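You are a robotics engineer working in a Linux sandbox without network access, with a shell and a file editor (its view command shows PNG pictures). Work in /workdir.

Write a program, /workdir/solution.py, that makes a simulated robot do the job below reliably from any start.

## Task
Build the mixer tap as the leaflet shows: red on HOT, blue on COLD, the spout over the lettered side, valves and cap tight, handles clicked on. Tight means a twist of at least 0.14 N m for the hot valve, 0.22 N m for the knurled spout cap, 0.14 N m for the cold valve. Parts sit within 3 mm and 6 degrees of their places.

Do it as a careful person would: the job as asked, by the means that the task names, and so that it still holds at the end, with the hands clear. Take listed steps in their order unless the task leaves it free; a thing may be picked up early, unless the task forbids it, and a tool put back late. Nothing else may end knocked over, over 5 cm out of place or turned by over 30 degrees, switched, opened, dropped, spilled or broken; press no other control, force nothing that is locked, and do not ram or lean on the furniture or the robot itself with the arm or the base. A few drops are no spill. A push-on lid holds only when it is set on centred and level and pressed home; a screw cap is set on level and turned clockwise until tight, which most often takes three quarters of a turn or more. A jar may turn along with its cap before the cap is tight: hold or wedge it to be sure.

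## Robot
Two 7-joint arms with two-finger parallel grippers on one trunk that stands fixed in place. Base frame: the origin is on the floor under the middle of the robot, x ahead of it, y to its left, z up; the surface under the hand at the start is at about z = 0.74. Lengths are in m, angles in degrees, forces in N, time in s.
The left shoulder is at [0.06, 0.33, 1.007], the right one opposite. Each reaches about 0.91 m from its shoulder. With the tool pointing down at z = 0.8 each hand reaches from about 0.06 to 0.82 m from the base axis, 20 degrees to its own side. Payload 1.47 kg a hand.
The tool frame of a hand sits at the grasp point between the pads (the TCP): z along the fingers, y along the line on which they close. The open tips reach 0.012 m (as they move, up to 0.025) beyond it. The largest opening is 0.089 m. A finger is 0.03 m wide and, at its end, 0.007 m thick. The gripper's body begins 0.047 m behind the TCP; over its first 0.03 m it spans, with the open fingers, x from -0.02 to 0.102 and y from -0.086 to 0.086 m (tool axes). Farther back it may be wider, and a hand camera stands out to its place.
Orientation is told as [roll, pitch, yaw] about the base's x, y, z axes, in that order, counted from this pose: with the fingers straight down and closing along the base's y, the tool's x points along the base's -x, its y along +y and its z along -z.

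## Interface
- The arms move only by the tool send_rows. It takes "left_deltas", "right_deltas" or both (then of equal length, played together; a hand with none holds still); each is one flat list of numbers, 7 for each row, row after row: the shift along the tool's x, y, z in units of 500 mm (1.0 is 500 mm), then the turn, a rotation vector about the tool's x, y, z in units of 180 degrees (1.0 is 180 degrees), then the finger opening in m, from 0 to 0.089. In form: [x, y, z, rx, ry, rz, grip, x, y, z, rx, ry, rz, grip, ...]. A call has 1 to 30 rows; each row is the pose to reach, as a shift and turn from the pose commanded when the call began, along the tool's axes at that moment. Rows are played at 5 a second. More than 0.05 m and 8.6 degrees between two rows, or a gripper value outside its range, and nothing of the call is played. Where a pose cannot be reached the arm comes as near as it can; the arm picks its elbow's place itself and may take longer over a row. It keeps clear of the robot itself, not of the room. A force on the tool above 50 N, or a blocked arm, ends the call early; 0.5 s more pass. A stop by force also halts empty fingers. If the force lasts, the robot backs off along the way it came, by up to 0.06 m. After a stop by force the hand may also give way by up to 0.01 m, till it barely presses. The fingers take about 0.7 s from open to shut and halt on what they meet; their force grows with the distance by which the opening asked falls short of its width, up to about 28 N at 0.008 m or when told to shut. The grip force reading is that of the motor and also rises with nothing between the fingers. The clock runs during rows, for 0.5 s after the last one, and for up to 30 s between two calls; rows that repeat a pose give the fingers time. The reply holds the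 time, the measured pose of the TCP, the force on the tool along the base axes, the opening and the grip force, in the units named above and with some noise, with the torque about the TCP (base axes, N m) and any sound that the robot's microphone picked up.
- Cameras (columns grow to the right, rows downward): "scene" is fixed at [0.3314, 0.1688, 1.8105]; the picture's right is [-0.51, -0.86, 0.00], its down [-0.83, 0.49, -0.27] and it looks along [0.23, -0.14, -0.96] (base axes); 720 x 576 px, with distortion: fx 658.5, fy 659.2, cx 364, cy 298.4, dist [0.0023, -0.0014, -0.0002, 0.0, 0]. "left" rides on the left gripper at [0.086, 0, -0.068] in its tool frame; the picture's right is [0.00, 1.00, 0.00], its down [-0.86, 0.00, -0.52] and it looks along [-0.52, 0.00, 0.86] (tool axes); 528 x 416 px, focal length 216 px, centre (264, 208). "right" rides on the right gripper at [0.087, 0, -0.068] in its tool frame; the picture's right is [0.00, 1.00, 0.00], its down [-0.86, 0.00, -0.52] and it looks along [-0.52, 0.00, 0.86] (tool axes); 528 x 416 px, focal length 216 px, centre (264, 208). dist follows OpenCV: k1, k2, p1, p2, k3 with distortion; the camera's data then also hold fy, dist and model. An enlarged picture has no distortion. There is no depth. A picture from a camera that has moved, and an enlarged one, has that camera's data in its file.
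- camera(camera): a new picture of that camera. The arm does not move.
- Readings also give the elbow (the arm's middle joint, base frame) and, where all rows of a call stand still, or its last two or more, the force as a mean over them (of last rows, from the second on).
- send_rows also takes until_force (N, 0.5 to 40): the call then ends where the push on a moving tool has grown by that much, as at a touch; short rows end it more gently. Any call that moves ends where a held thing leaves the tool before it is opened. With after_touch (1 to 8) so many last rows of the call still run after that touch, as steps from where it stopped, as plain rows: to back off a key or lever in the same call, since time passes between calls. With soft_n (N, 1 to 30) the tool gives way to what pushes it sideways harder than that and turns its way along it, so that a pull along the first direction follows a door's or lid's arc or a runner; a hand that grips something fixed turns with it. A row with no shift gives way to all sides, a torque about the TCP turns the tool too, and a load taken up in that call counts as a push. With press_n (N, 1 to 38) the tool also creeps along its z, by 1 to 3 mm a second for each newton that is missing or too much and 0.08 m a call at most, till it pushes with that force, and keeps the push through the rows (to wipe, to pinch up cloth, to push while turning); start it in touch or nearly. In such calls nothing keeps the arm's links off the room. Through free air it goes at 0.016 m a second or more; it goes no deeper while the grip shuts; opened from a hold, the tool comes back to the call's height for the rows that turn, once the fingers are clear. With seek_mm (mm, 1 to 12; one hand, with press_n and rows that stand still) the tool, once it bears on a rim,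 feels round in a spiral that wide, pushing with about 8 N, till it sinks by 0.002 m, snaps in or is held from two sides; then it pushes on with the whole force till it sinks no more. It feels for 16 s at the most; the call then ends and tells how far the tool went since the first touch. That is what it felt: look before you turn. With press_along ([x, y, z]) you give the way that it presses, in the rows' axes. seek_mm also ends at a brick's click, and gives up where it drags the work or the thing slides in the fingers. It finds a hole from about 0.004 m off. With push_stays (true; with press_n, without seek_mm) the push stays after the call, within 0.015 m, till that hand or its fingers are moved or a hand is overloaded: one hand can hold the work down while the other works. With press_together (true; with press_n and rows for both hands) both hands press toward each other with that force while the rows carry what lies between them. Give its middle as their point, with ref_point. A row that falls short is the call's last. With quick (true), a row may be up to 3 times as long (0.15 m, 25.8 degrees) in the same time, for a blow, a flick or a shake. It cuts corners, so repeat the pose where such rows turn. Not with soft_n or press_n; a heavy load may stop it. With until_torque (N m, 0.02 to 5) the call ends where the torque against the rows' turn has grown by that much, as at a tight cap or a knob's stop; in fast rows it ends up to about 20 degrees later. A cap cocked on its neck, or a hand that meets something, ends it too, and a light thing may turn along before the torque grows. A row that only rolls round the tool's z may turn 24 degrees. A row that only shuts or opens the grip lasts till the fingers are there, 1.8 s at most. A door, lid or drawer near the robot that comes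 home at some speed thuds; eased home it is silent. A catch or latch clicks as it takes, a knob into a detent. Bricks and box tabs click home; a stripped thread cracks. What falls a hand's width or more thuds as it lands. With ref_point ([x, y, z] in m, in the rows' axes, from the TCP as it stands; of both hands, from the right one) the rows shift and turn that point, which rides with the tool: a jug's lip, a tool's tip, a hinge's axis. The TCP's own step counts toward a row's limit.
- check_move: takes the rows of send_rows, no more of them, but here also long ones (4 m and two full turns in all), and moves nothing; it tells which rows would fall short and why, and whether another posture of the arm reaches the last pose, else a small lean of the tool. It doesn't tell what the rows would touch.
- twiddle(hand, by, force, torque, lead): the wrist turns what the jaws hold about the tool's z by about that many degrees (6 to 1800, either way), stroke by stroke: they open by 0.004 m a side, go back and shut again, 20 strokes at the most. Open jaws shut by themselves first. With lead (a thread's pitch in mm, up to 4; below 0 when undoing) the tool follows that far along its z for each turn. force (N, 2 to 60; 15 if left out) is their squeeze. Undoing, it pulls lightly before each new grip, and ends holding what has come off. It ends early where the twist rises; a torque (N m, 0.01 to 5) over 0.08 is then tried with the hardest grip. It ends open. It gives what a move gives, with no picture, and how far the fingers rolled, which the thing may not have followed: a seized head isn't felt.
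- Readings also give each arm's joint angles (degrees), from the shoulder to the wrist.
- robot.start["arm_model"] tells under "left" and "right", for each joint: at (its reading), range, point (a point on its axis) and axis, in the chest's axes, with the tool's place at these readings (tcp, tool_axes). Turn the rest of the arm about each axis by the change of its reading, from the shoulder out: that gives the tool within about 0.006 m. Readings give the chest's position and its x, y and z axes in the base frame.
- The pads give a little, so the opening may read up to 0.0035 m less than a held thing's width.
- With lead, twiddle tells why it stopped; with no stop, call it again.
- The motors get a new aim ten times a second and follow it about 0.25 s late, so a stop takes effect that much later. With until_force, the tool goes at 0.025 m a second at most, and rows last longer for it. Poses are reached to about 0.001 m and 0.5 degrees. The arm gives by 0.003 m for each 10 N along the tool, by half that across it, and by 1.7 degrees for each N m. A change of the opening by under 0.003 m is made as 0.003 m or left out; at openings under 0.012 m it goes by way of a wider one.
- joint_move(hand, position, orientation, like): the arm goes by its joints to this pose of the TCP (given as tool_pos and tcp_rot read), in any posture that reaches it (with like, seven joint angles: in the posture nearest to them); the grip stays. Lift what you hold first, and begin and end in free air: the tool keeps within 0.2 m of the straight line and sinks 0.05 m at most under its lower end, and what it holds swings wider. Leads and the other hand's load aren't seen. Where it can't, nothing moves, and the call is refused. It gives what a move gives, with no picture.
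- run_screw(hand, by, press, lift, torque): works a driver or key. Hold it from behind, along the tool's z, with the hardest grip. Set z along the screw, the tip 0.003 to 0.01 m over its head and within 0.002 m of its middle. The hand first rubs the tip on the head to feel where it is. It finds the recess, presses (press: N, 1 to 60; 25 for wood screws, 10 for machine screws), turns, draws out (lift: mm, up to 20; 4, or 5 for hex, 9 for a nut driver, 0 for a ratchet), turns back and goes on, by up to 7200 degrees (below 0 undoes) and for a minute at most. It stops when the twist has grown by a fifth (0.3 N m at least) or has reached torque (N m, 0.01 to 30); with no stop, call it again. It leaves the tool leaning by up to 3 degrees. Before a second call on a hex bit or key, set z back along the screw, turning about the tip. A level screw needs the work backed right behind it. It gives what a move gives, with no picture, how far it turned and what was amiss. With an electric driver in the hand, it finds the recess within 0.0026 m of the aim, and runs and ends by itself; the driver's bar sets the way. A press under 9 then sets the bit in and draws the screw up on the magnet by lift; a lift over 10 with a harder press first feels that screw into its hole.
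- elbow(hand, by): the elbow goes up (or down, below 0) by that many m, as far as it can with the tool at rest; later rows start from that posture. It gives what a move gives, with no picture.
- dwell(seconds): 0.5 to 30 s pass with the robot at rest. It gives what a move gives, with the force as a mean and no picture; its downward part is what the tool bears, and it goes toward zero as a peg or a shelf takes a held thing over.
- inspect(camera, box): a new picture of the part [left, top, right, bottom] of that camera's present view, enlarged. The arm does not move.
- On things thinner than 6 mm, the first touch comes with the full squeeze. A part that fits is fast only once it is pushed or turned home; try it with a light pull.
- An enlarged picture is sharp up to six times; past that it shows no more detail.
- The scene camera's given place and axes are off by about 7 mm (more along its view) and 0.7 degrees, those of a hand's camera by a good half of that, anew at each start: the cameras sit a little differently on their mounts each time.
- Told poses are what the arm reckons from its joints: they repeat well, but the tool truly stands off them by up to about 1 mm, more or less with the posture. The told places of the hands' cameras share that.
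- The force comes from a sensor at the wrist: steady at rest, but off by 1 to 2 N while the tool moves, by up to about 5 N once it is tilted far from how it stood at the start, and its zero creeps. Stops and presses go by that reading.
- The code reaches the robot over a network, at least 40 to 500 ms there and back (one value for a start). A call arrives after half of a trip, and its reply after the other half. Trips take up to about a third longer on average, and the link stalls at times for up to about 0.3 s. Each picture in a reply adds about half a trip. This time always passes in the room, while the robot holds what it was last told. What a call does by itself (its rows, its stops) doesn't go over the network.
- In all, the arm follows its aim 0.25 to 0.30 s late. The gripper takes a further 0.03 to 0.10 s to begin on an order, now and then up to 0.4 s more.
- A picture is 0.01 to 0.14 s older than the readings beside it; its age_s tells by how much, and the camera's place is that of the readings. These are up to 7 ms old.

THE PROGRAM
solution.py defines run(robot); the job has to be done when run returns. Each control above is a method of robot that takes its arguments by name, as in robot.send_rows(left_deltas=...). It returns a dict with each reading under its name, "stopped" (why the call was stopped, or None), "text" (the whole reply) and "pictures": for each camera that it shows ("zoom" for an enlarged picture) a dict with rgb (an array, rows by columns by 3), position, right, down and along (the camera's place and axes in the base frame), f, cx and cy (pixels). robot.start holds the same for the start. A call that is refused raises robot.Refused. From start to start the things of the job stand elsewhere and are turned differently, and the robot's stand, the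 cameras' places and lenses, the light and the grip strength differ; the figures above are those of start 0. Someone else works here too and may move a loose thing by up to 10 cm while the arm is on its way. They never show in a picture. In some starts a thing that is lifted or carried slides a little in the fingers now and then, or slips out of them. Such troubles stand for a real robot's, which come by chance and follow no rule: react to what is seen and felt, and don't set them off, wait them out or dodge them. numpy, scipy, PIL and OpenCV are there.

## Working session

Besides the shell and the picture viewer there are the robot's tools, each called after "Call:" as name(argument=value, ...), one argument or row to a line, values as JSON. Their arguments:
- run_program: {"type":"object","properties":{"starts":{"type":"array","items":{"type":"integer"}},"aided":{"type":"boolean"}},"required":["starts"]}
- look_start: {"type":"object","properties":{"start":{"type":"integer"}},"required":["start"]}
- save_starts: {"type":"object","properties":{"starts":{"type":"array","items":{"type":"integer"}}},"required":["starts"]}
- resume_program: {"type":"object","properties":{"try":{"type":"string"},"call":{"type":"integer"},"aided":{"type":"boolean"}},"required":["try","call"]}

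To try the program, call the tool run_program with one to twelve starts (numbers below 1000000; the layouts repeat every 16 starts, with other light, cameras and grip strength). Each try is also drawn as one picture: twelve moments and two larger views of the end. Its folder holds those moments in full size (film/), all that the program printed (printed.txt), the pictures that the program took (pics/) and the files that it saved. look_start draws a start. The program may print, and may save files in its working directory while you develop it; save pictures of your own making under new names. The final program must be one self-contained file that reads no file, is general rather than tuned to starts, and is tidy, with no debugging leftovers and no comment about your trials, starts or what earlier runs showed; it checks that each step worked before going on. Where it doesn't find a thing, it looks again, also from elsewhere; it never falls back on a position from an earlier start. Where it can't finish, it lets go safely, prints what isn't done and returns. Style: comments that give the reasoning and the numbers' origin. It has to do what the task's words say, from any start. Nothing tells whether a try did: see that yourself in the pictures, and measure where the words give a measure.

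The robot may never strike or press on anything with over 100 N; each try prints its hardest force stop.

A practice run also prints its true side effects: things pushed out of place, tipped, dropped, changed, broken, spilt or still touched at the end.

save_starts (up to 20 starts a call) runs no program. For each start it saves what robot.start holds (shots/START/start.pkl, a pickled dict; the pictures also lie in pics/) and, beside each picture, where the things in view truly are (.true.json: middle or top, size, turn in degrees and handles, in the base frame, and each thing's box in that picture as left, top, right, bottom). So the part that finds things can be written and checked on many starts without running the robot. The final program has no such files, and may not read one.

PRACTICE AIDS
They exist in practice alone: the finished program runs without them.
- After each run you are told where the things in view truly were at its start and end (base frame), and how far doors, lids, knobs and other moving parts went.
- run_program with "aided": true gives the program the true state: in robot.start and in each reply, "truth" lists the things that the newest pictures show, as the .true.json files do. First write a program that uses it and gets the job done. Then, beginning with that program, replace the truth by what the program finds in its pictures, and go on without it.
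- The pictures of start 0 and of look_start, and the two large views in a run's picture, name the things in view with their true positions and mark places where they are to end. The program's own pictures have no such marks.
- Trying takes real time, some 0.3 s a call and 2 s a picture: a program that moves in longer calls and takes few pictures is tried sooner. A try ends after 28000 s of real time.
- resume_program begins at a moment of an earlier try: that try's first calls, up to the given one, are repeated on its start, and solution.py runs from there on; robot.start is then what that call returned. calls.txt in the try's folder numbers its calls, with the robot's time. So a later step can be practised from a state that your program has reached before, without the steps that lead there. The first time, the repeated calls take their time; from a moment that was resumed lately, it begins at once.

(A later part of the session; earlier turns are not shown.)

```bash
cd /workdir; cat dev/src/c_vision.py
```

```text
# -------------------------------------------------------------------- vision

# Priors of a fit, as standard deviations of shifts (mm) and turns (degrees) in x, y, z.
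STANDING = (20, 20, 0.02, 0.02, 0.02, 20)       # rests flat on a known surface
LEANING = (20, 20, 2, 6, 6, 20)                 # rests on it in some other way
FREE = (20, 20, 20, 30, 30, 30)


class View:
    """A hand camera's picture.  Its pose includes the arm's present camera calibration."""

    def __init__(self, picture, arm):
        self.arm, self.rgb = arm, picture['rgb']
        self.focal = float(picture['f'])
        self.centre = np.array([picture['cx'], picture['cy']]) - 0.5    # pixel 0 spans 0 to 1
        self.told = camera_pose(picture)
        self.hand = Body(arm.shape(arm.width), arm.pose)

    @property
    def pose(self):
        return self.told @ self.arm.correction

    def project(self, points):
        """Pixel positions of points, and the size of a pixel there."""
        local = apply(inverse(self.pose), points)
        depth = np.maximum(local[..., 2], 1.0)
        return local[..., :2] * (self.focal / depth)[..., None] + self.centre, depth / self.focal

    def ground(self, pixels, height):
        """Where the rays through these pixels meet a level plane."""
        pixels = np.asarray(pixels, float)
        rays = np.concatenate([(pixels - self.centre) / self.focal,
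                               np.ones_like(pixels[..., :1])], -1) @ self.pose[:3, :3].T
        eye = self.pose[:3, 3]
        return eye + rays * ((height - eye[2]) / np.minimum(rays[..., 2], -1e-3))[..., None]

    def inside(self, pixels, margin=3):
        return ((pixels > margin) & (pixels < np.array(self.rgb.shape[1::-1]) - 1 - margin)).all(-1)

    @lru_cache(maxsize=8)       # a map takes some 2 MB, so only the latest ones are kept
    def tone(self, blur):
        # The square root evens out the contrast of edges in light and in shade.
        return cv2.GaussianBlur(np.sqrt(self.rgb.astype(np.float32)), (0, 0), blur)

    def directions(self, blur):
        """Edge directions as (cos, sin) of twice the angle: length 1 at a clear edge, 0 on
        plain ground.  `blur` (pixels) is how far off an edge still counts."""
        return self._directions(2 ** (round(2 * np.log2(max(blur, 0.7))) / 2))

    @lru_cache(maxsize=24)
    def _directions(self, blur):
        smooth = self.tone(max(0.6, 0.6 * blur))
        gx, gy = (cv2.Sobel(smooth, cv2.CV_32F, *order) / 8 for order in ((1, 0), (0, 1)))
        xx, yy, xy = (cv2.GaussianBlur((a * b).sum(2), (0, 0), 0.6 * blur)
                      for a, b in ((gx, gx), (gy, gy), (gx, gy)))
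        # Grain and the wood's figure set the floor under which a gradient is no edge.
        total = xx + yy + 5 * np.median(xx + yy) + (0.1 / max(1.0, 0.6 * blur)) ** 2
        return np.dstack([(xx - yy) / total, 2 * xy / total])

    @lru_cache(maxsize=16)
    def mask(self, colour):
        """1 where the picture has that colour.  The bounds keep out wood, brass and teal."""
        r, g, b = np.moveaxis(cv2.GaussianBlur(self.rgb, (0, 0), 0.8).astype(np.float32), 2, 0)
        if colour == 'red':
            found = (r > 1.6 * g + 12) & (r - g > 4 * (g - b))
        else:
            found = (b > 1.25 * r + 12) & (b - g > 0.3 * (b - r))
        return found.astype(np.uint8)

    def unhidden(self, points, bodies, near=0.0):
        """Which points have a free line of sight, tested in steps along it from `near` on."""
        eye = self.pose[:3, 3]
        along = np.r_[1:6, 6:20:2, 20:130:5]
        rays = points[:, None] + unit(eye - points)[:, None] * along[along > near][:, None]
        free = np.ones(len(points), bool)
        for body in bodies:
            free &= (body.distance(rays, cap=1.0) > -0.25).all(1)
        return free

    @cached_property
    def hand_depth(self):
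        """For every fourth pixel, how far its ray goes till it is within 1 mm of the gripper."""
        eye = self.pose[:3, 3]
        cells = grid(np.arange(0, self.rgb.shape[0], 4), np.arange(0, self.rgb.shape[1], 4))
        rays = unit(np.c_[(cells[:, ::-1] - self.centre) / self.focal, np.ones(len(cells))])
        rays = rays @ self.pose[:3, :3].T
        depth = np.full(len(cells), 45.0)       # start beyond the camera's own housing
        going = np.ones(len(cells), bool)
        for _ in range(24):                     # each ray strides by its distance to the hand
            room = self.hand.distance(eye + rays[going] * depth[going, None]) - 1
            depth[going] += np.maximum(room, 0)
            going[going] = (room > 0.2) & (depth[going] < 170)
        depth[depth >= 170] = 1e4
        return depth.reshape(-(-self.rgb.shape[0] // 4), -1).astype(np.float32)

    def edges(self, body, others=()):
        """The body's edge points that this view should show, with their tangents."""
        points, tangents = body.shape.outline(apply(inverse(body.pose), self.pose[:3, 3]))
        points, tangents = apply(body.pose, points), tangents @ body.pose[:3, :3].T
        shown = self.unhidden(points, [body, *others])
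        return points[shown], tangents[shown]

    def normals(self, points, tangents):
        along = unit(self.project(points + 0.2 * tangents)[0] - self.project(points)[0])
        return np.stack([-along[..., 1], along[..., 0]], -1)

    def shows(self, points):
        """Which points are in the picture and not behind the gripper."""
        pixels = self.project(points)[0]
        reach = look_up(self.hand_depth, pixels / 4, cv2.INTER_NEAREST, cv2.BORDER_REPLICATE)
        return self.inside(pixels) & (reach > length(points - self.pose[:3, 3]) - 3)


def camera_pose(picture):
    pose = shift(*(np.array(picture['position']) * 1000))
    axes = np.array([picture['right'], picture['down'], picture['along']]).T
    pose[:3, :3] = Rotation.from_matrix(axes).as_matrix()
    return pose


def look_up(image, pixels, how=cv2.INTER_LINEAR, border=cv2.BORDER_CONSTANT):
    flat = pixels.reshape(-1, 2).astype(np.float32)
    padded = np.resize(flat, (len(flat) // 1024 + 1, 1024, 2))     # remap wants a picture
    values = cv2.remap(image, padded, None, how, borderMode=border)
    return values.reshape(-1, *image.shape[2:])[:len(flat)].reshape(pixels.shape[:-1] + image.shape[2:])


def evidence(body, views, offsets, tolerance, others=()):
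    """For each offset of the body: the sum over its edge points of how well the pictures bear
    them out (from -1 to 1), and how many are in view; and the most that a view could show."""
    total, count, expected = np.zeros(len(offsets)), np.zeros(len(offsets)), 1.0
    for view in views:
        points, tangents = view.edges(body, others)
        if not len(points):
            continue
        expected = max(expected, len(points))
        normal = view.normals(points, tangents)
        wanted = np.c_[normal[:, 0] ** 2 - normal[:, 1] ** 2, 2 * normal[:, 0] * normal[:, 1]]
        directions = view.directions(tolerance / view.project(body.middle)[1])
        moved = points + offsets[:, None]
        shown = view.shows(moved)
        found = (look_up(directions, view.project(moved)[0]) * wanted).sum(-1)
        total += (found * shown).sum(1)
        count += shown.sum(1)
    return total, count, expected


def support(body, views, offsets, tolerance, others=()):
    """The mean evidence at each offset: about 0.7 to 0.9 where the body is, under 0.4 elsewhere.
    A few edge points in view are not enough."""
    total, count, expected = evidence(body, views, offsets, tolerance, others)
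    return total / np.maximum(count, min(0.6 * expected, 60))


def tint(body, views, others=()):
    """The share of a coloured part's coloured surface that shows its colour."""
    skin = body.shape.skin
    if body.name == 'valve':
        skin = skin[np.hypot(skin[:, 0], skin[:, 1]) > 12]
    points = apply(body.pose, body.shape.middle + 0.8 * (skin - body.shape.middle))
    values = []
    for view in views:
        shown = view.shows(points) & view.unhidden(points, others)
        values.extend(look_up(view.mask(body.colour), view.project(points[shown])[0]))
    return np.mean(values) if values else 0.0


def match_edges(view, points, tangents, reach):
    """For each point the best edge within `reach` mm across its tangent: how far off it lies
    (mm), how that changes as the point moves, how far it is to be trusted, and a pixel's size."""
    pixels, size = view.project(points)
    normal = view.normals(points, tangents)
    span = max(reach / np.median(size), 2.0)
    offsets = steps(span + 1, 0.5)
    profile = look_up(view.tone(1.0), pixels[:, None] + normal[:, None] * offsets[:, None],
                      cv2.INTER_CUBIC, cv2.BORDER_REPLICATE)
    slope = length(profile[:, 2:] - profile[:, :-2])
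    before, here, after = slope[:, :-2], slope[:, 1:-1], slope[:, 2:]
    worth = here * (here > before) * (here >= after) * np.exp(-1.5 * (offsets[2:-2] / span) ** 2)
    best = np.arange(len(points)), worth.argmax(1)
    bend = np.minimum(before[best] - 2 * here[best] + after[best], -1e-6)
    off = offsets[2:-2][best[1]] + np.clip(0.25 * (before[best] - after[best]) / bend, -0.5, 0.5)
    across = np.c_[normal, -(normal * (pixels - view.centre)).sum(1) / view.focal]
    trust = np.minimum(here[best] / 0.6, 1) * (worth[best] > 0.12)
    return off * size, across @ view.pose[:3, :3].T, trust, size


def merit(body, views, others=()):
    """How well a fitted body matches the pictures: 0.55 to 0.85 if it is the right one, 0.3 on
    other things.  Half is for edges that run the right way, half for their lying just there."""
    close = [np.zeros(1)]
    for view in views:
        points, tangents = view.edges(body, others)
        shown = view.shows(points)
        if shown.sum() >= 6:
            off, _, trust, size = match_edges(view, points[shown], tangents[shown], 1.5)
            close.append(trust * np.exp(-(off / (0.3 + 0.5 * size)) ** 2))
    close = np.concatenate(close)
    return (support(body, views, HERE, 0.9, others)[0] + close.sum() / max(len(close), 40)) / 2


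def fit(body, views, reaches, prior, others=(), frame=np.eye(4), calibrate=None):
    """Move the body onto the edges in the views, by robust least squares over shrinking
    `reaches`.  `prior` is along the axes of `frame`.  With `calibrate`, the mounting of that
    arm's camera is solved for too."""
    body = body.at(body.pose)
    # The cameras sit off by some 4 mm (more along their view) and 0.4 degrees.
    spread = np.r_[prior, (5, 5, 9, 0.5, 0.5, 0.5) if calibrate else [1e-6] * 6]
    moved = np.zeros(12)
    for reach in reaches:
        pivot = shift(*body.middle) @ axes_of(frame)
        rows, offs, weights = [np.zeros((0, 12))], [[]], [[]]
        for view in views:
            points, tangents = view.edges(body, others)
            shown = view.shows(points)
            if shown.sum() < 6:
                continue
            off, across, trust, size = match_edges(view, points[shown], tangents[shown], reach)
            columns = []
            for base, sign in ((pivot, 1), (view.pose, -1)):
                local, push = apply(inverse(base), points[shown]), sign * across @ base[:3, :3]
                columns += [push, np.radians(np.cross(local, push))]
            rows.append(np.hstack(columns))
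            offs.append(off)
            # Neighbouring points share their errors, so each counts for less than its 0.3 pixels.
            weights.append(trust / np.maximum(1.4 * size, 0.2) ** 2)
        rows, offs, weights = np.vstack(rows), np.concatenate(offs), np.concatenate(weights)
        step = np.zeros(12)
        for scale in (reach, reach / 2, reach / 4, reach / 4):
            robust = weights / (1 + ((rows @ step - offs) / scale) ** 2)
            step = np.linalg.solve(rows.T @ (rows * robust[:, None]) + np.diag(spread ** -2.0),
                                   rows.T @ (robust * offs) - moved / spread ** 2)
        moved += step
        body.pose = pivot @ shift(*step[:3]) @ turn(*step[3:6]) @ inverse(pivot) @ body.pose
        if calibrate:
            calibrate.correction = calibrate.correction @ shift(*step[6:9]) @ turn(*step[9:])
    return body
```

```bash
cd /workdir; cat dev/src/f_bench.py
```

```text
# ------------------------------------------------------------- finding things

SURE = 0.42     # a merit from which a fit is believed
# The tilts at which the parts lie, if not upright: a valve on a flat, perhaps tipped onto its
# thread, and the spout tipped onto its nozzle.
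LAID = {'valve': (90, 77), 'spout': (0, 11.3)}
ALONG, ACROSS = np.arange(210, 860, 8), np.arange(-470, 710, 8)     # the table within reach


def surround(body, margin=8.0):
    """The corners of a box round the body."""
    skin = body.shape.skin
    return apply(body.pose, grid(*zip(skin.min(0) - margin, skin.max(0) + margin)))


def square(half, step):
    return grid(steps(half, step), steps(half, step), [0])


def votes(body, views, offsets, tolerance, others=()):
    """Every edge point in view counts for or against, so a body gains nothing by being hidden."""
    total, count, _ = evidence(body, views, offsets, tolerance, others)
    return total - 0.3 * count


def ranked(bodies, views, offsets, tolerance, others=()):
    """Each of these bodies at the best of these offsets, the likeliest first."""
    found = []
    for body in bodies:
        scores = votes(body, views, offsets, tolerance, others)
        found.append((scores.max(), body.at(shift(*offsets[scores.argmax()]) @ body.pose)))
    return [body for _, body in sorted(found, key=lambda entry: -entry[0])]


def search(bodies, views, offsets, tolerance, others=()):
    return ranked(bodies, views, offsets, tolerance, others)[0]


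def spun(body, doubt=6):
    """The body in the turns about its axis that the cameras can tell apart; the spout only in
    those within `doubt` of its present one."""
    spins = steps(doubt, 2) if body.name == 'spout' else np.arange(0, PERIOD.get(body.name, 1), 10)
    return [body.at(body.pose @ turn(z=spin)) for spin in spins]


def resting(kind, place, yaw, tilt, spin):
    """A part with its hub over a place and its lowest point level with it."""
    shape = SHAPES[kind[0]]
    pose = turn(z=yaw) @ turn(y=tilt) @ turn(z=spin) @ shift(z=-shape.middle[2])
    return Body(shape, shift(*(place - apply(pose, shape.skin)[:, 2].min() * UP)) @ pose, *kind)


def blobs(view, colour, height):
    """Where the patches of a colour lie on a level plane, if they are 40 mm2 or more."""
    _, _, stats, middles = cv2.connectedComponentsWithStats(view.mask(colour))
    places = view.ground(middles[1:], height)
    return places[stats[1:, cv2.CC_STAT_AREA] * view.project(places)[1] ** 2 > 40]


def showing(views, point, count=4):
    """The sharpest views of a point.  With pixels over 1.4 mm any pattern passes for a part."""
    views = [view for view in views
             if view.project(point)[1] < 1.4 and view.shows(point + square(15, 15)).all()]
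    return sorted(views, key=lambda view: view.project(point)[1])[:count]


def clutter(views, places, others):
    """How much each place looks like a small thing: edges that run in all directions.  Bare
    wood and the straight rim of a tray give less than 0.1."""
    total, count = np.zeros(len(places)), np.zeros(len(places))
    for view in views:
        shown = view.shows(places)
        shown[shown] = view.unhidden(places[shown], others)
        if shown.any():
            pixels, size = view.project(places[shown])
            edges, spread = view.directions(1.5 / np.median(size)), 13 / np.median(size)
            mixed = (cv2.GaussianBlur(length(edges), (0, 0), spread)
                     - length(cv2.GaussianBlur(edges, (0, 0), spread)))
            total[shown] += look_up(mixed, pixels) / size
            count[shown] += 1 / size
    return total / np.maximum(count, 1e-6)


def find_deck(views, shape):
    """The deck, from a red and a blue patch that lie as far apart as its two labels."""
    guesses = []
    for view in views:
        for red, blue in itertools.product(*(blobs(view, c, TABLE + LABEL[c][2]) for c in LABEL)):
            if abs(length(blue - red) - length(LABEL['blue'] - LABEL['red'])) < 12:
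                pose = shift(*red) @ turn(z=bearing(blue - red)) @ shift(*-LABEL['red'])
                guess = Body(shape, pose, 'deck')
                guesses.append((support(guess, [view], HERE, 2.5)[0], guess))
    score, deck = max(guesses, key=lambda guess: guess[0], default=(0, None))
    if score < 0.35:
        raise Trouble('the deck is not to be seen')
    return deck


def find_large(name, views, middle, half, yaws):
    """A tray or the leaflet, by its outline.  Other straight edges can mislead a coarse search,
    so its 20 best places are each searched finely."""
    turned = [Body(SHAPES[name], shift(*middle, TABLE) @ turn(z=yaw), name) for yaw in yaws]
    offsets, guesses = square(half, 14), []
    scores = np.array([support(body, views, offsets, 8) for body in turned])
    for _ in range(20):
        which, where = np.unravel_index(scores.argmax(), scores.shape)
        scores[:, length(offsets - offsets[where]) < 25] = -1
        pose = shift(*offsets[where]) @ turned[which].pose
        near = [turned[0].at(pose @ turn(z=yaw)) for yaw in steps(4, 2)]
        guesses.append(search(near, views, square(12, 4), 3))
    body = fit(max(guesses, key=lambda body: support(body, views, HERE, 2.5)[0]), views, (6, 4, 3), STANDING)
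    if support(body, views, HERE, 2)[0] < 0.4:
        raise Trouble(f'the {name} is not to be seen')
    return body


def as_laid(kind, views, place, others):
    """A part's best fit, as it would lie on level ground within 20 mm of a place, and its merit."""
    name, colour = kind
    if colour and not any((length(blobs(view, colour, place[2] + 20) - place - 20 * UP) < 40).any()
                          for view in views):
        return 0.0, None
    found = []
    for tilt in LAID.get(name, (0,)):
        yaws = np.arange(0, 360 if tilt else PERIOD.get(name, 1), 15)
        ways = [resting(kind, place, yaw, tilt, 30 * (name == 'valve')) for yaw in yaws]
        body = search(ways, views, square(21, 3), 2.5, others)
        if len(ways) > 1:
            pivot = shift(*body.hub)
            ways = [body.at(pivot @ turn(z=yaw) @ inverse(pivot) @ body.pose) for yaw in steps(9, 3)]
            body = search(ways, views, square(3, 1.5), 1.8, others)
        body = fit(body, views, (3, 2, 1.5, 1.2), LEANING if tilt else STANDING, others)
        if not colour or tint(body, views, others) > 0.3:
            # A colour is a further proof, and so is the spout's size: its edges don't match by chance.
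            found.append((merit(body, views, others) + 0.1 * bool(colour or name == 'spout'), body))
    return max(found, key=lambda guess: guess[0], default=(0.0, None))


def as_fallen(kind, views, spots, others):
    """Rough fits of a part in any attitude, with its hub at any of the spots.  A coarse search, by
    colour if it has one, gives four places, and a fine search the eight best attitudes at each."""
    name, colour = kind
    shape, centre = SHAPES['barrel' if name == 'spout' else name], spots.mean(0)
    tilts = np.arange(0, 91 if name == 'glide ring' else 181, 18)    # that ring has no top side
    ways = [turn(z=yaw) @ turn(y=tilt) @ turn(z=spin) @ shift(*-shape.middle) for tilt in tilts
            for yaw in np.linspace(0, 360, int(20 * np.sin(np.radians(tilt))) + 1, endpoint=False)
            for spin in np.arange(0, PERIOD[name] if colour else 1, 22.5)]
    if colour:
        patches = (cv2.GaussianBlur(np.float32(view.mask(colour)), (0, 0), 8 / view.project(centre)[1])
                   for view in views)
        scores = sum(look_up(patch, view.project(spots)[0]) for patch, view in zip(patches, views))
    else:
        scores = np.max([votes(Body(shape, shift(*centre) @ way), views, spots - centre, 4.5)
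                         for way in ways], axis=0)
    for _ in range(4):
        spot = spots[scores.argmax()]
        scores[length(spots - spot) < 15] = -np.inf
        bodies = [Body(shape, shift(*spot) @ way, *kind) for way in ways]
        for body in ranked(bodies, views, grid(*[steps(7, 3.5)] * 3), 2.5)[:8]:
            if name == 'spout':
                # The barrel is found first, then the way that the neck points.
                pose = fit(body, views, (4, 3, 2, 1.5), FREE, others).pose
                bodies = [Body(SHAPES[name], pose @ turn(z=spin), *kind) for spin in range(0, 360, 8)]
                body = search(bodies, views, HERE, 3.5, others)
            yield body


# --------------------------------------------------------------------- bench

class Bench:
    """The two arms, and what is known to be on the table."""

    def __init__(self, robot):
        self.robot = robot
        self.left, self.right = Arm(robot, 'left'), Arm(robot, 'right')
        self.deck = None
        self.fixtures = []      # trays and the leaflet
        self.holders = []       # the trays' collars and the peg under the spout
        self.loose = []         # parts that are not on the deck yet
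        self.fitted = {}        # for each step done its part, with a pose in the deck's frame
        self.spots = grid(ALONG, ACROSS, [TABLE])
        self.busy = self.usual_clutter = None       # the spots' clutter, now and at the start

    def others(self, *but):
        return [body for body in (self.deck, *self.fixtures, *self.holders, *self.loose)
                if body and body not in but]

    def floor(self, points):
        """The height of the table, tray or deck under points."""
        heights = np.full(np.shape(points)[:-1], TABLE)
        for body in (*self.fixtures, self.deck):
            if body.name in FLOORS:
                *half, height = FLOORS[body.name]
                heights[(np.abs(apply(inverse(body.pose), points)[..., :2]) < half).all(-1)] += height
        return heights

    def site(self, fitting, height=0.0):
        return self.deck.pose @ shift(*FITTING[fitting], height)

    def mount(self, step, part):
        """From now on the part counts as a piece of the deck; with None, that of the step doesn't."""
        self.fitted.pop(step, None)
        if part:
            self.loose.remove(part)
            self.fitted[step] = part.at(inverse(self.deck.pose) @ part.pose)
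        self.deck.shape = deck_shape()
        for piece in self.fitted.values():
            self.deck.shape.add(piece.shape, piece.pose)

    def park(self, arm):
        """High over its own side of the table, out of the other arm's way."""
        place = np.array([510.0, 520 * arm.sign, 1000])
        goal = tool_pose(place, bearing(place - arm.shoulder) + 180)
        if arm.error(goal)[0] > 10:
            self.rise(arm)
            arm.untwist(goal)

    def rise(self, arm):
        """Up and back into the free air, where a move by the joints may swing wide."""
        out = (arm.pose[:3, 3] - arm.shoulder) * (1, 1, 0)
        place = arm.shoulder * (1, 1, 0) + unit(out) * np.clip(length(out), 430, 520)
        place[2] = max(arm.pose[2, 3], 970)
        arm.move(*route(arm, tool_pose(place, yaw_and_lean(arm.pose)[0]), self.others()))

    def travel(self, arm, goal, held=None):
        """Take the hand to a pose, and with it the part that it holds."""
        self.park(self.right if arm is self.left else self.left)
        if arm.twisted and not held:
            self.rise(arm)
            arm.untwist(tool_pose(arm.pose[:3, 3], bearing(arm.pose[:3, 3] - arm.shoulder) + 180))
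        carried = held and inverse(arm.pose) @ held.pose
        try:
            arm.move(*route(arm, goal, self.others(held), held))
        finally:
            if held:
                held.pose = arm.pose @ carried

    def look_at(self, arm, point, yaw, distance, slant=None):
        """Take the camera to where it looks at a point, or as near as the arm goes with ease.
        At a yaw of 180 it looks back towards the shoulder, at 90 and 270 across."""
        pose = arm.aim(point, bearing(point - arm.shoulder) + yaw * arm.sign, distance, slant)
        inward = unit((arm.shoulder - pose[:3, 3]) * (1, 1, 0))
        for _ in range(60):
            spare = arm.posture(pose)[0]
            if not 30 < spare < 380:
                pose = shift(*(10 * np.sign(200 - spare) * inward)) @ pose
            elif gap(Body(arm.shape(OPEN), pose), self.others()) < 29:
                pose = shift(z=10) @ pose
            else:
                break
        arm.grip = OPEN
        self.travel(arm, pose)

    def look_at_deck(self, arm, yaw, distance):
        """One picture of the whole deck and one of each fitting."""
        self.look_at(arm, self.deck.middle, yaw, distance)
        return [arm.view(surround(self.deck))] + [
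            arm.view(apply(self.site(fitting), grid((-30, 30), (-30, 30), (33, 115))))
            for fitting in FITTING]

    def calibrate(self, arm):
        """Seen from three sides, the deck tells where it is and how the camera sits."""
        views = [view for yaw, distance in ((70, 300), (160, 235), (270, 270))
                 for view in self.look_at_deck(arm, yaw, distance)]
        # A fit from afar may settle on the wrong side of a label, so both are searched for first.
        moves, guesses = square(21, 3.5), []
        for offset in grid(steps(10, 5), steps(10, 5), steps(12, 12)):
            arm.correction = shift(*offset)
            scores = support(self.deck, views[::4], moves, 4)
            guesses.append((scores.max(), arm.correction, moves[scores.argmax()]))
        _, arm.correction, move = max(guesses, key=lambda guess: guess[0])
        deck = self.deck.at(shift(*move) @ self.deck.pose)
        deck = fit(deck, views[::4], (6, 5, 4, 3, 2, 1.5), STANDING, calibrate=arm)
        deck = fit(deck, views, (2, 1.5, 1, 0.7), STANDING, calibrate=arm)
        if merit(deck, views) < SURE:
            arm.correction = np.eye(4)
            raise Trouble(f'the {arm.side} camera does not make out the deck')
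        arm.calibrated = True
        self.deck.pose = deck.pose

    def photograph(self, arm, y, attempt):
        """A patch of the table, 530 mm square, from two sides: a whole picture and four enlarged.
        Each attempt looks from other sides, and every third also nearer to the table's edge."""
        x, aside = ((570, 0), (570, 30), (500, -30))[attempt % 3]
        middle, views = np.array([x, y, TABLE]), []
        for yaw in (90, 270):
            self.look_at(arm, middle, yaw + aside, 380, 25)
            views += [arm.view()] + [arm.view(middle + corner + grid((-145, 145), (-145, 145), [0]))
                                     for corner in grid((-120, 120), (-120, 120), [0])]
        return views

    def survey(self, wanted, attempt):
        """Look over the whole table and find the deck and the wanted parts."""
        views = [view for arm, y in ((self.right, -210), (self.left, 440), (self.left, 120))
                 for view in self.photograph(arm, y, attempt)]
        wide = views[::5] + [self.left.first, self.right.first] * (not self.fixtures)
        deck = find_deck(views, self.deck.shape if self.deck else SHAPES['deck'])
        self.deck = fit(deck, showing(views, deck.middle) or wide, (6, 4, 3, 2), STANDING)
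        self.fixtures = self.fixtures or [find_large('leaflet', wide, (850, 100), 250, steps(30, 5))]
        for arm in (self.right, self.left):
            if not arm.calibrated:
                self.calibrate(arm)
        self.fixtures[1:] = [find_large('tray', wide, (620, y), 200, np.arange(0, 180, 5))
                             for y in (420, -200)]
        self.map_clutter(views)
        self.find_parts(views, wanted)
        if self.usual_clutter is None:
            # What is there besides the parts stays there.  Each spot takes its neighbours' most.
            rest = self.busy * self.bare(self.loose + self.holders)
            self.usual_clutter = cv2.dilate(rest.reshape(len(ALONG), -1), np.ones((3, 3))).ravel()

    def map_clutter(self, views):
        """Rate every spot of the table, but for those at the leaflet, which pictures the parts."""
        leaflet = self.fixtures[0]
        self.spots[:, 2] = self.floor(self.spots)
        self.busy = clutter(views, self.spots + 10 * UP, [self.deck, leaflet])
        self.busy[leaflet.distance(self.spots, cap=60) < 50] = 0

    def bare(self, bodies):
        """Which spots are clear of all these bodies."""
        return np.all([body.distance(self.spots * (1, 1, 0) + body.middle * UP) > 14 for body in bodies], axis=0)

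    def unexplained(self, rating, known, apart):
        """Spots that nothing in a growing list accounts for, the highest rated first."""
        while (rating := rating * self.bare(known)).max() > 0:
            place = self.spots[rating.argmax()]
            rating[length((self.spots - place)[:, :2]) < apart] = 0
            yield place

    def has_room(self, body, found, slack=5):
        """Whether a fit is more than a second sight of something that is there already."""
        twins = [apply(self.deck.pose, part.hub) for part in self.fitted.values() if part.name == body.name]
        return (all(length(body.hub - hub) > 10 for hub in twins)
                and all(length(body.hub - other.hub) > 20 for other in found)
                and gap(body, [self.deck, *found]) > -slack)

    def find_parts(self, views, wanted):
        """Name what lies at each cluttered place beside the deck, till all parts are found."""
        wanted, guesses, found = [*wanted, ('collar', None), ('collar', None)], [], []

        def guess(kind, place):
            near = showing(views, place + 10 * UP)
            return as_laid(kind, near, place, [self.deck, self.fixtures[0]]) if near else (0.0, None)

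        def choose(level):
            missing, found[:] = list(wanted), []
            for score, body in sorted(guesses, key=lambda guess: -guess[0]):
                if score > level and body.kind in missing and self.has_room(body, found):
                    missing.remove(body.kind)
                    found.append(body)
            return missing

        for place in self.unexplained((self.busy - 0.25) * (self.spots[:, 2] < TABLE + 20), found, 26):
            for kind in set(wanted):
                score, body = guess(kind, place)
                if score > 0.3 and self.floor(body.hub) != place[2]:
                    score, body = guess(kind, np.r_[body.hub[:2], self.floor(body.hub)])
                guesses.append((score, body))
            if not choose(SURE + 0.1):
                break
        choose(SURE)
        self.loose = [body for body in found if body.name != 'collar']
        # The peg is hidden under the nozzle of the spout as that stands in its tray.
        pegs = [body for body in self.holders if body.name == 'peg']
        pegs += [Body(SHAPES['peg'], body.pose @ shift(x=116), 'peg') for body in self.loose
                 if body.name == 'spout' and body.tilt < 5]
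        self.holders = pegs[:1] + [body for body in found if body.name == 'collar']

    def examine(self, part):
        """Close pictures from three sides tell how a part lies, near where it is thought to be;
        returns whether it is there."""
        arm = min(self.left, self.right, key=lambda arm: abs(length((part.hub - arm.shoulder)[:2]) - 480))
        others, loose = self.others(part), [body for body in self.loose if body is not part]
        # It rests on something, so its hub is no farther from that than its radius.
        size, heights = part.shape.radius, TABLE + np.arange(6, 135, 7)
        spots = part.middle * (1, 1, 0) + grid(*[steps(max(size, 35), 7)] * 2, heights)
        spots = spots[space_at(spots, others, 60.0) < min(size, 42)]
        views = []
        for yaw in (70, 170, 280):
            self.look_at(arm, spots.mean(0), yaw, 230)
            views.append(arm.view(grid(*zip(spots.min(0) - 25, spots.max(0) + 25))))
        fits = [fit(fit(body, views, (5, 4, 3), FREE, others), views, (2, 1.5, 1.2), FREE, others)
                for body in (part, *as_fallen(part.kind, views, spots, others)) if self.has_room(body, loose, 10)]
        # Upside down, a base ring has the edges of an upright one bar the chamfer, so it fits on both.
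        found = [(merit(body, views, others) - 0.06 * (body.name == 'base ring' and body.tilt > 90), body)
                 for body in fits if self.has_room(body, loose) and gap(body, others) < 8
                 and (not body.colour or tint(body, views, others) > 0.3)]
        score, body = max(found, key=lambda guess: guess[0], default=(0.0, None))
        if score > SURE + 0.1:
            part.pose = body.pose
        return score > SURE + 0.1

    def find_fallen(self, kind, fitting, count):
        """After a mishap the parts of a kind may lie anyhow.  Those that seem to lie as usual
        are examined first, then the places where there is clutter that was not there at first."""
        def places():
            # A part's clutter is at its rim; smoothed, it is highest at the middle.
            gain = np.maximum(self.busy - self.usual_clutter, 0) * self.bare(self.loose + self.holders)
            gain = cv2.GaussianBlur(gain.reshape(len(ALONG), -1), (0, 0), 2).ravel()
            new = self.unexplained(gain - 0.06, [], 45)
            yield from itertools.islice(new, 2)
            yield self.site(fitting)[:3, 3]
            yield from itertools.islice(new, 4)

        shape, usual = SHAPES[kind[0]], [body for body in self.loose if body.kind == kind]
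        self.loose = [body for body in self.loose if body.kind != kind]
        for part in itertools.chain(usual, (Body(shape, shift(*(place - shape.middle * (1, 1, 0))), *kind)
                                            for place in places())):
            try:
                if self.examine(part):
                    self.loose.append(part)
            except Trouble as trouble:
                print(f'Looking for the {part.name}: {trouble}.')
            if [body.kind for body in self.loose].count(kind) == count:
                return
```

```bash
cd /workdir; cat dev/src/d_arm.py dev/src/e_plan.py
```

```text
# ---------------------------------------------------------------------- arms

DOWN = np.diag([-1.0, 1.0, -1.0, 1.0])      # the tool's axes at roll, pitch and yaw 0
OPEN = 89.0
SHUT = 0.0
GIVE = np.array([0.15, 0.15, 0.3])          # mm for each N, with the tool upright


def tool_pose(position, yaw, lean=(0.0, 0.0)):
    """The tool at a yaw, then leant by a level rotation vector."""
    return shift(*position) @ turn(*lean) @ turn(z=yaw) @ DOWN


def yaw_and_lean(pose):
    lean = swing(-UP, pose[:3, 2])
    return bearing(-(lean.T @ pose)[:3, 0]), turn_of(lean)[:2]


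class Arm:
    def __init__(self, robot, side):
        self.robot, self.side = robot, side
        self.sign = 1 if side == 'left' else -1
        model, chest = robot.start['arm_model'][side], robot.start['chest position']
        self.shoulder = (np.array(model['point'][1]) + chest) * 1000
        self.reply = robot.start
        self.grip = OPEN
        self.picture = robot.start['pictures'][side]
        self.mount = inverse(self.pose) @ camera_pose(self.picture)
        self.correction, self.calibrated = np.eye(4), False
        self.shapes = {}
        self.first = View(self.picture, self)
        self.heard = ''

    def read(self, name):
        return np.array(self.reply[f'{self.side}_{name}'])

    @property
    def pose(self):
        pose = shift(*(self.read('tool_pos') * 1000))
        pose[:3, :3] = Rotation.from_euler('xyz', self.read('tcp_rot'), degrees=True).as_matrix()
        return pose @ DOWN

    @property
    def width(self):
        return float(self.read('gripper_width')) * 1000

    def shape(self, width):
        width = int(round(width))
        if width not in self.shapes:
            self.shapes[width] = hand_shape(width, self.mount)
        return self.shapes[width]

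    def posture(self, pose):
        """With the elbow up: the reach to spare (mm), the wrist's bend, and the last joint's
        angle from the middle of its range.  From the arm's model: upper arm 298, forearm 351,
        then 76 across and 247 along the tool."""
        axis = pose[:3, 2]
        out = pose[:3, 3] - 247 * axis - self.shoulder
        out = out - 76 * unit(out - axis * (out @ axis))
        span = length(out)
        dip = np.arccos(np.clip((351 ** 2 + span ** 2 - 298 ** 2) / (2 * 351 * span), -1, 1))
        dip += np.radians(13)       # the forearm is cranked by 77 mm in 343
        under = unit(unit(out) * unit(out)[2] - UP)
        forearm = unit(out) * np.cos(dip) + under * np.sin(dip)
        return 649 - span, between(forearm, axis), bearing(forearm @ pose[:3, :3])

    def ease(self, pose):
        """How comfortably the arm takes this pose: below 0 it can't, 1 is as good as any.  It
        must be neither stretched nor folded, nor its wrist straight or wound to its end."""
        spare, bend, roll = self.posture(pose)
        return min((spare - 3) / 40, (410 - spare) / 50, (bend - 15) / 20, (160 - abs(roll)) / 35, 1.0)

    def send(self, poses, grips=None, **options):
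        """Play rows through these poses, 30 to a call; returns why it stopped, if it did.
        Rows are reckoned from the measured pose, which makes up for the arm's lag."""
        grips = grips or [self.grip] * len(poses)
        for first in range(0, len(poses), 30):
            back, rows = inverse(self.pose), []
            for pose, self.grip in zip(poses[first:first + 30], grips[first:]):
                step = back @ pose
                rows += [*(step[:3, 3] / 500), *(turn_of(step) / 180), self.grip / 1000]
            self.reply = self.robot.send_rows(
                **{f'{self.side}_deltas': [float(value) for value in rows]}, **options)
            self.heard += str(self.reply.get('heard') or '')
            if self.reply['stopped']:
                return self.reply['stopped']
        return None

    def way(self, start, goal, stride=35.0):
        """Poses along the straight way to the goal.  The yaw goes the way round on which the
        camera never points at the shoulder, for there the last joint meets its end."""
        ends = []
        for pose in (start, goal):
            yaw, lean = yaw_and_lean(pose)
            nominal = bearing(pose[:3, 3] - self.shoulder) + 180 * self.sign + self.posture(pose)[2]
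            ends.append(np.r_[pose[:3, 3], nominal + wrapped(yaw - nominal), lean])
        change = ends[1] - ends[0]
        # Rows may differ by 50 mm and 8.6 degrees; the first also makes up a tracking error.
        count = int(max(length(change[:3]) / stride, length(change[3:]) / 7.5)) + 1
        return [tool_pose(v[:3], v[3], v[4:]) for v in np.linspace(*ends, count + 1)[1:]]

    def error(self, goal):
        step = inverse(self.pose) @ goal
        return length(step[:3, 3]), length(turn_of(step))

    def through(self, goals, stride):
        poses = [self.pose]
        for goal in goals:
            if length((goal - poses[-1])[:3]).max() > 0.002:
                poses += self.way(poses[-1], goal, stride)
        return poses[1:] + poses[-1:]

    def move(self, *goals, stride=40.0):
        """Go through the goals in straight lines."""
        for ahead in (goals, goals[-1:]):
            stopped = self.send(self.through(ahead, stride))
            miss, twist = self.error(goals[-1])
            if stopped or miss > 40 or twist > 10:
                break
            if miss < 6 and twist < 3:
                return
        raise Trouble(f'the {self.side} arm {stopped or "fell short"}')

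    def feel(self, *goals, force=5.0):
        """Go slowly through the goals till something pushes back; returns the mm still to go."""
        self.send(self.through(goals, 4.5), until_force=force)
        return self.error(goals[-1])[0]

    def ease_off(self, rest):
        """Take the load off the tool, which gives 0.3 mm for each N along it and half that across.
        `rest` is what the force read in free air."""
        self.send([shift(*((self.read('wrist_force') - rest) * GIVE)) @ self.pose] * 3)

    def push(self, most, rest):
        """Push down in steps of some 6 N till something snaps in or `most` N are reached.  Left
        to itself the arm would push sideways too, so each step yields to that."""
        self.heard = ''
        for _ in range(20):
            load = self.read('wrist_force') - rest
            if 'snap' in self.heard or load[2] > most - 1:
                break
            change = np.r_[load[:2], -min(most - load[2], 6.5)]
            if self.send([shift(*(change * GIVE)) @ self.pose] * 3):
                break
        self.ease_off(rest)

    def set_grip(self, width):
        self.grip = float(np.clip(width, SHUT, OPEN))
        self.send([self.pose] * 2)

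    @property
    def twisted(self):
        """Rows let the elbow wander.  With it up, the third joint is near 0; far from there
        the first three joints soon meet their ends."""
        return abs(self.read('joint angles')[2]) > 70

    def untwist(self, goal):
        """Go by the joints to an upright pose in free air, with the elbow up."""
        azimuth = bearing(goal[:3, 3] - self.shoulder)
        like = [-self.sign * azimuth, 10, 0, 100, 0, 80, self.sign * self.posture(goal)[2]]
        angles = Rotation.from_matrix((goal @ DOWN)[:3, :3]).as_euler('xyz', degrees=True)
        self.reply = self.robot.joint_move(hand=self.side, position=(goal[:3, 3] / 1000).tolist(),
                                           orientation=angles.tolist(), like=[float(a) for a in like])

    def aim(self, point, yaw, distance, slant=None):
        """The tool pose from which the camera looks straight at a point, `slant` degrees off
        the vertical; left out, the tool stays upright."""
        pose = tool_pose((0, 0, 0), yaw)
        if slant is not None:
            pose = pose @ turn(y=between(self.mount[:3, 2], UP) - slant)
        return shift(*(point - apply(pose @ self.mount, distance * UP))) @ pose

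    def view(self, points=None):
        """A picture enlarged to hold the points; the sharpest it gets is 6 times."""
        size = np.array(self.picture['rgb'].shape[1::-1], float)
        low, high = np.zeros(2), size
        if points is not None:
            local = apply(inverse(self.pose @ self.mount @ self.correction), points)
            pixels = local[:, :2] / np.maximum(local[:, 2:], 1) * self.picture['f']
            pixels = np.clip(pixels + (self.picture['cx'], self.picture['cy']), 0, size)
            box = size * np.clip((np.ptp(pixels, axis=0) / size).max(), 1 / 6, 1)
            low = np.clip((pixels.min(0) + pixels.max(0) - box) / 2, 0, size - box)
            high = low + box
        reply = self.robot.inspect(camera=self.side, box=[int(round(v)) for v in (*low, *high)])
        return View(reply['pictures']['zoom'], self)


# ------------------------------------------------------------------ planning

# Where the pads take a part: its width there, and from where to where along its axis.
WAIST = {'base ring': (52, 0, 9), 'glide ring': (38, 0, 9), 'shroud': (41, 8, 30),
         'cap': (38, 1, 17), 'spout': (18, -12, 12), 'handle': (57, 14, 22), 'valve': (26, 17, 33)}
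# The turn about its axis after which a part looks the same; the others are round.
PERIOD = {'valve': 60, 'handle': 90, 'spout': 360}
# Held by its barrel the spout swings nose down, so the pads take the bend of its neck, where it
# balances.  This is the tool's pose there; the camera is on the barrel's side.
NECK = shift(36, 0, 36) @ DOWN
# Fallen on its side it is taken by the rising stretch of the neck, the axis of this frame.
RISER = shift(54, 0, 41) @ turn(y=46.6)


class Hold:
    """A way to grip a part: the tool's pose in the part's frame, and the width between the pads."""

    def __init__(self, pose, width, spare=7.0):
        self.pose, self.width, self.spare = pose, width, spare

    @property
    def opening(self):
        return self.width + 2 * self.spare


def space_at(points, others, cap=30.0):
    """The distance of each point from the table and from the bodies."""
    return np.min([points[..., 2] - TABLE, *(body.distance(points, cap) for body in others)], axis=0)


def hold_for(part, axes, width, span, spare, lowest, others):
    """The hold with these tool axes that has most of the span between the pads.  The finger
    tips keep 2 mm off all that is near, and stay above the height `lowest` on the part."""
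    across, deep = grid(steps(12, 2), np.arange(-3.5, 24)).T        # the span's middle on the pad
    origins = span.mean(0) - np.c_[across, 0 * deep, tip_reach(width) - deep] @ axes[:3, :3].T
    sides = np.array([0, spare, spare + 7]) + width / 2
    tips = grid(steps(15, 7.5), np.r_[sides, -sides], [tip_reach(width)]) @ axes[:3, :3].T
    # Seen along the closing line, the span is a stroke that crosses the pad.
    stroke = np.linspace(-0.5, 0.5, 17)[:, None] * ((span[1] - span[0]) @ axes[:3, :3])
    inside = (np.abs(across + stroke[:, :1]) < 14.5) & (deep - stroke[:, 2:] > 1)
    worth = inside.mean(0) - 0.012 * np.abs(across) - 0.004 * np.abs(deep - 9)
    usable = (worth > 0.3) & (origins[:, 2] + tips[:, 2].min() > lowest)
    origins, worth = origins[usable], worth[usable]
    points = apply(part.pose, origins[:, None] + tips)
    worth += 0.06 * np.minimum(space_at(points + 4 * UP, others, 6.0).min(1), 5.0)
    worth[space_at(points, others, 6.0).min(1) < 1.7] = 0
    if worth.any():
        return Hold(shift(*origins[worth.argmax()]) @ axes, width, spare)
    return None


def holds(part, lean, spare, stood, others):
    """Holds with the pads beside the part's axis, on a line that slopes by 38 degrees at most,
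    and the tool leant about that line.  `stood` says that the part is to be set on its foot."""
    width, *span = WAIST[part.name]
    if part.name == 'spout' and part.tilt < 30:
        return [Hold(NECK, width, spare)]
    axis, up = RISER if part.name == 'spout' else np.eye(4), part.pose[2, :3]
    span, lowest = apply(axis, np.outer(span, UP)), 1.7 if stood else -np.inf
    spins = [(spin, width) for spin in bearing(up @ axis[:3, :3]) + np.arange(0, 360, 15)]
    if part.name in ('valve', 'handle'):
        spins = [(spin, width) for spin in range(0, 360, PERIOD[part.name])]
    if part.name == 'valve' and part.tilt < 30:
        lowest = 16.0       # its thread sinks 13 mm into the seat
    elif part.name == 'valve':
        spins += [(spin + 30, 30) for spin, _ in spins]     # half way between, the pads read 30
    ways = [((axis @ turn(z=spin))[:3, 1], width, span) for spin, width in spins]
    if part.name == 'handle' and part.tilt > 30:
        # Fallen, it lies on two balls, and the pads take it by the outsides of the other two.
        for spin in (45, 135, 225, 315):
            pair = max(apply(turn(z=spin), [(16, 0, 18.2), (-16, 0, 18.2)]), key=lambda ball: ball @ up)
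            ways.append((turn(z=spin)[:3, 1], 43.7, np.array([pair, pair])))
    ways = [(frame_of(line, up), width, span) for line, width, span in ways if abs(line @ up) < 0.62]
    if not stood and abs(part.tilt - 90) < 30 and part.name != 'spout':
        # Hemmed in at its sides, it may still be taken by its two ends.
        hub = part.shape.middle * UP
        ways += [(frame_of(sign * UP, up), 2 * hub[2], np.array([hub, hub])) for sign in (1, -1)]
    others = [body for body in others if body.distance(part.middle[None], 90.0) < 90]
    found = (hold_for(part, frame @ turn(y=lean) @ DOWN, width, span, spare, lowest, others)
             for frame, width, span in ways)
    return [hold for hold in found if hold]


def backed(tool, by):
    """The tool drawn back off a part: straight up, or along the fingers if one is the higher."""
    return shift(z=by) @ tool if abs(tool[2, 1]) < 0.1 else tool @ shift(z=-by)


def room(arm, tool, widths, others):
    """How well the hand fits at a pose: 0 is no more than just, 1 is ample.  The finger tips
    are meant to come near the floor, so the wider margin is asked of a hand raised by 6 mm."""
    ease = arm.ease(tool), arm.ease(backed(tool, 35)) + 0.05
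    if min(ease) < 0:
        return min(ease)
    low = min(gap(Body(arm.shape(width), tool), others) for width in widths)
    if low < 0.8:
        return (low - 0.8) / 10
    raised = gap(Body(arm.shape(max(widths)), shift(z=6) @ tool), others)
    return min(*ease, (low - 0.8) / 0.8, (raised - 0.8) / 6.5, 1.0)


def route(arm, goal, others, held=None):
    """The lowest way up, across and down to the goal on which the hand and its load stay
    clear; failing that, one by way of the free air in front of the shoulder."""
    start, hand = arm.pose, arm.shape(max(arm.width, arm.grip))

    def clearance(pose):
        least = gap(Body(hand, pose), others)
        return min(least, gap(held.at(pose @ inverse(start) @ held.pose), others)) if held else least

    ends = [(end, clearance(end)) for end in (start, goal)]

    def clear(pose):
        # 22 mm allows for a part that slips; less will do only near the ends of the way.
        wanted = min(22, *(room - 2 + 0.3 * length(pose[:3, 3] - end[:3, 3]) for end, room in ends))
        return clearance(pose) > wanted

    out = unit((start[:3, 3] + goal[:3, 3] - 2 * arm.shoulder) * (1, 1, 0))
    for (detour, most), rise in itertools.product(((False, 220), (True, 220), (True, 20)),
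                                                  (0, 15, 30, 50, 75, 100, 130, 170, 220)):
        level = min(start[2, 3], goal[2, 3]) + rise
        corners = [shift(z=np.clip(level - pose[2, 3], 0, most)) @ pose for pose in (start, goal)]
        if detour:
            corners.insert(1, tool_pose(np.r_[(arm.shoulder + 470 * out)[:2], level], bearing(out) + 180))
        poses = [p for a, b in zip(corners, corners[1:]) for p in arm.way(a, b, 15)]
        least = min(0.05, arm.ease(start), arm.ease(goal)) - 0.05
        if all(arm.ease(pose) > least for pose in poses) and all(map(clear, poses[::-1])):
            return corners + [goal]
    raise Trouble(f'no free way for the {arm.side} arm')
```

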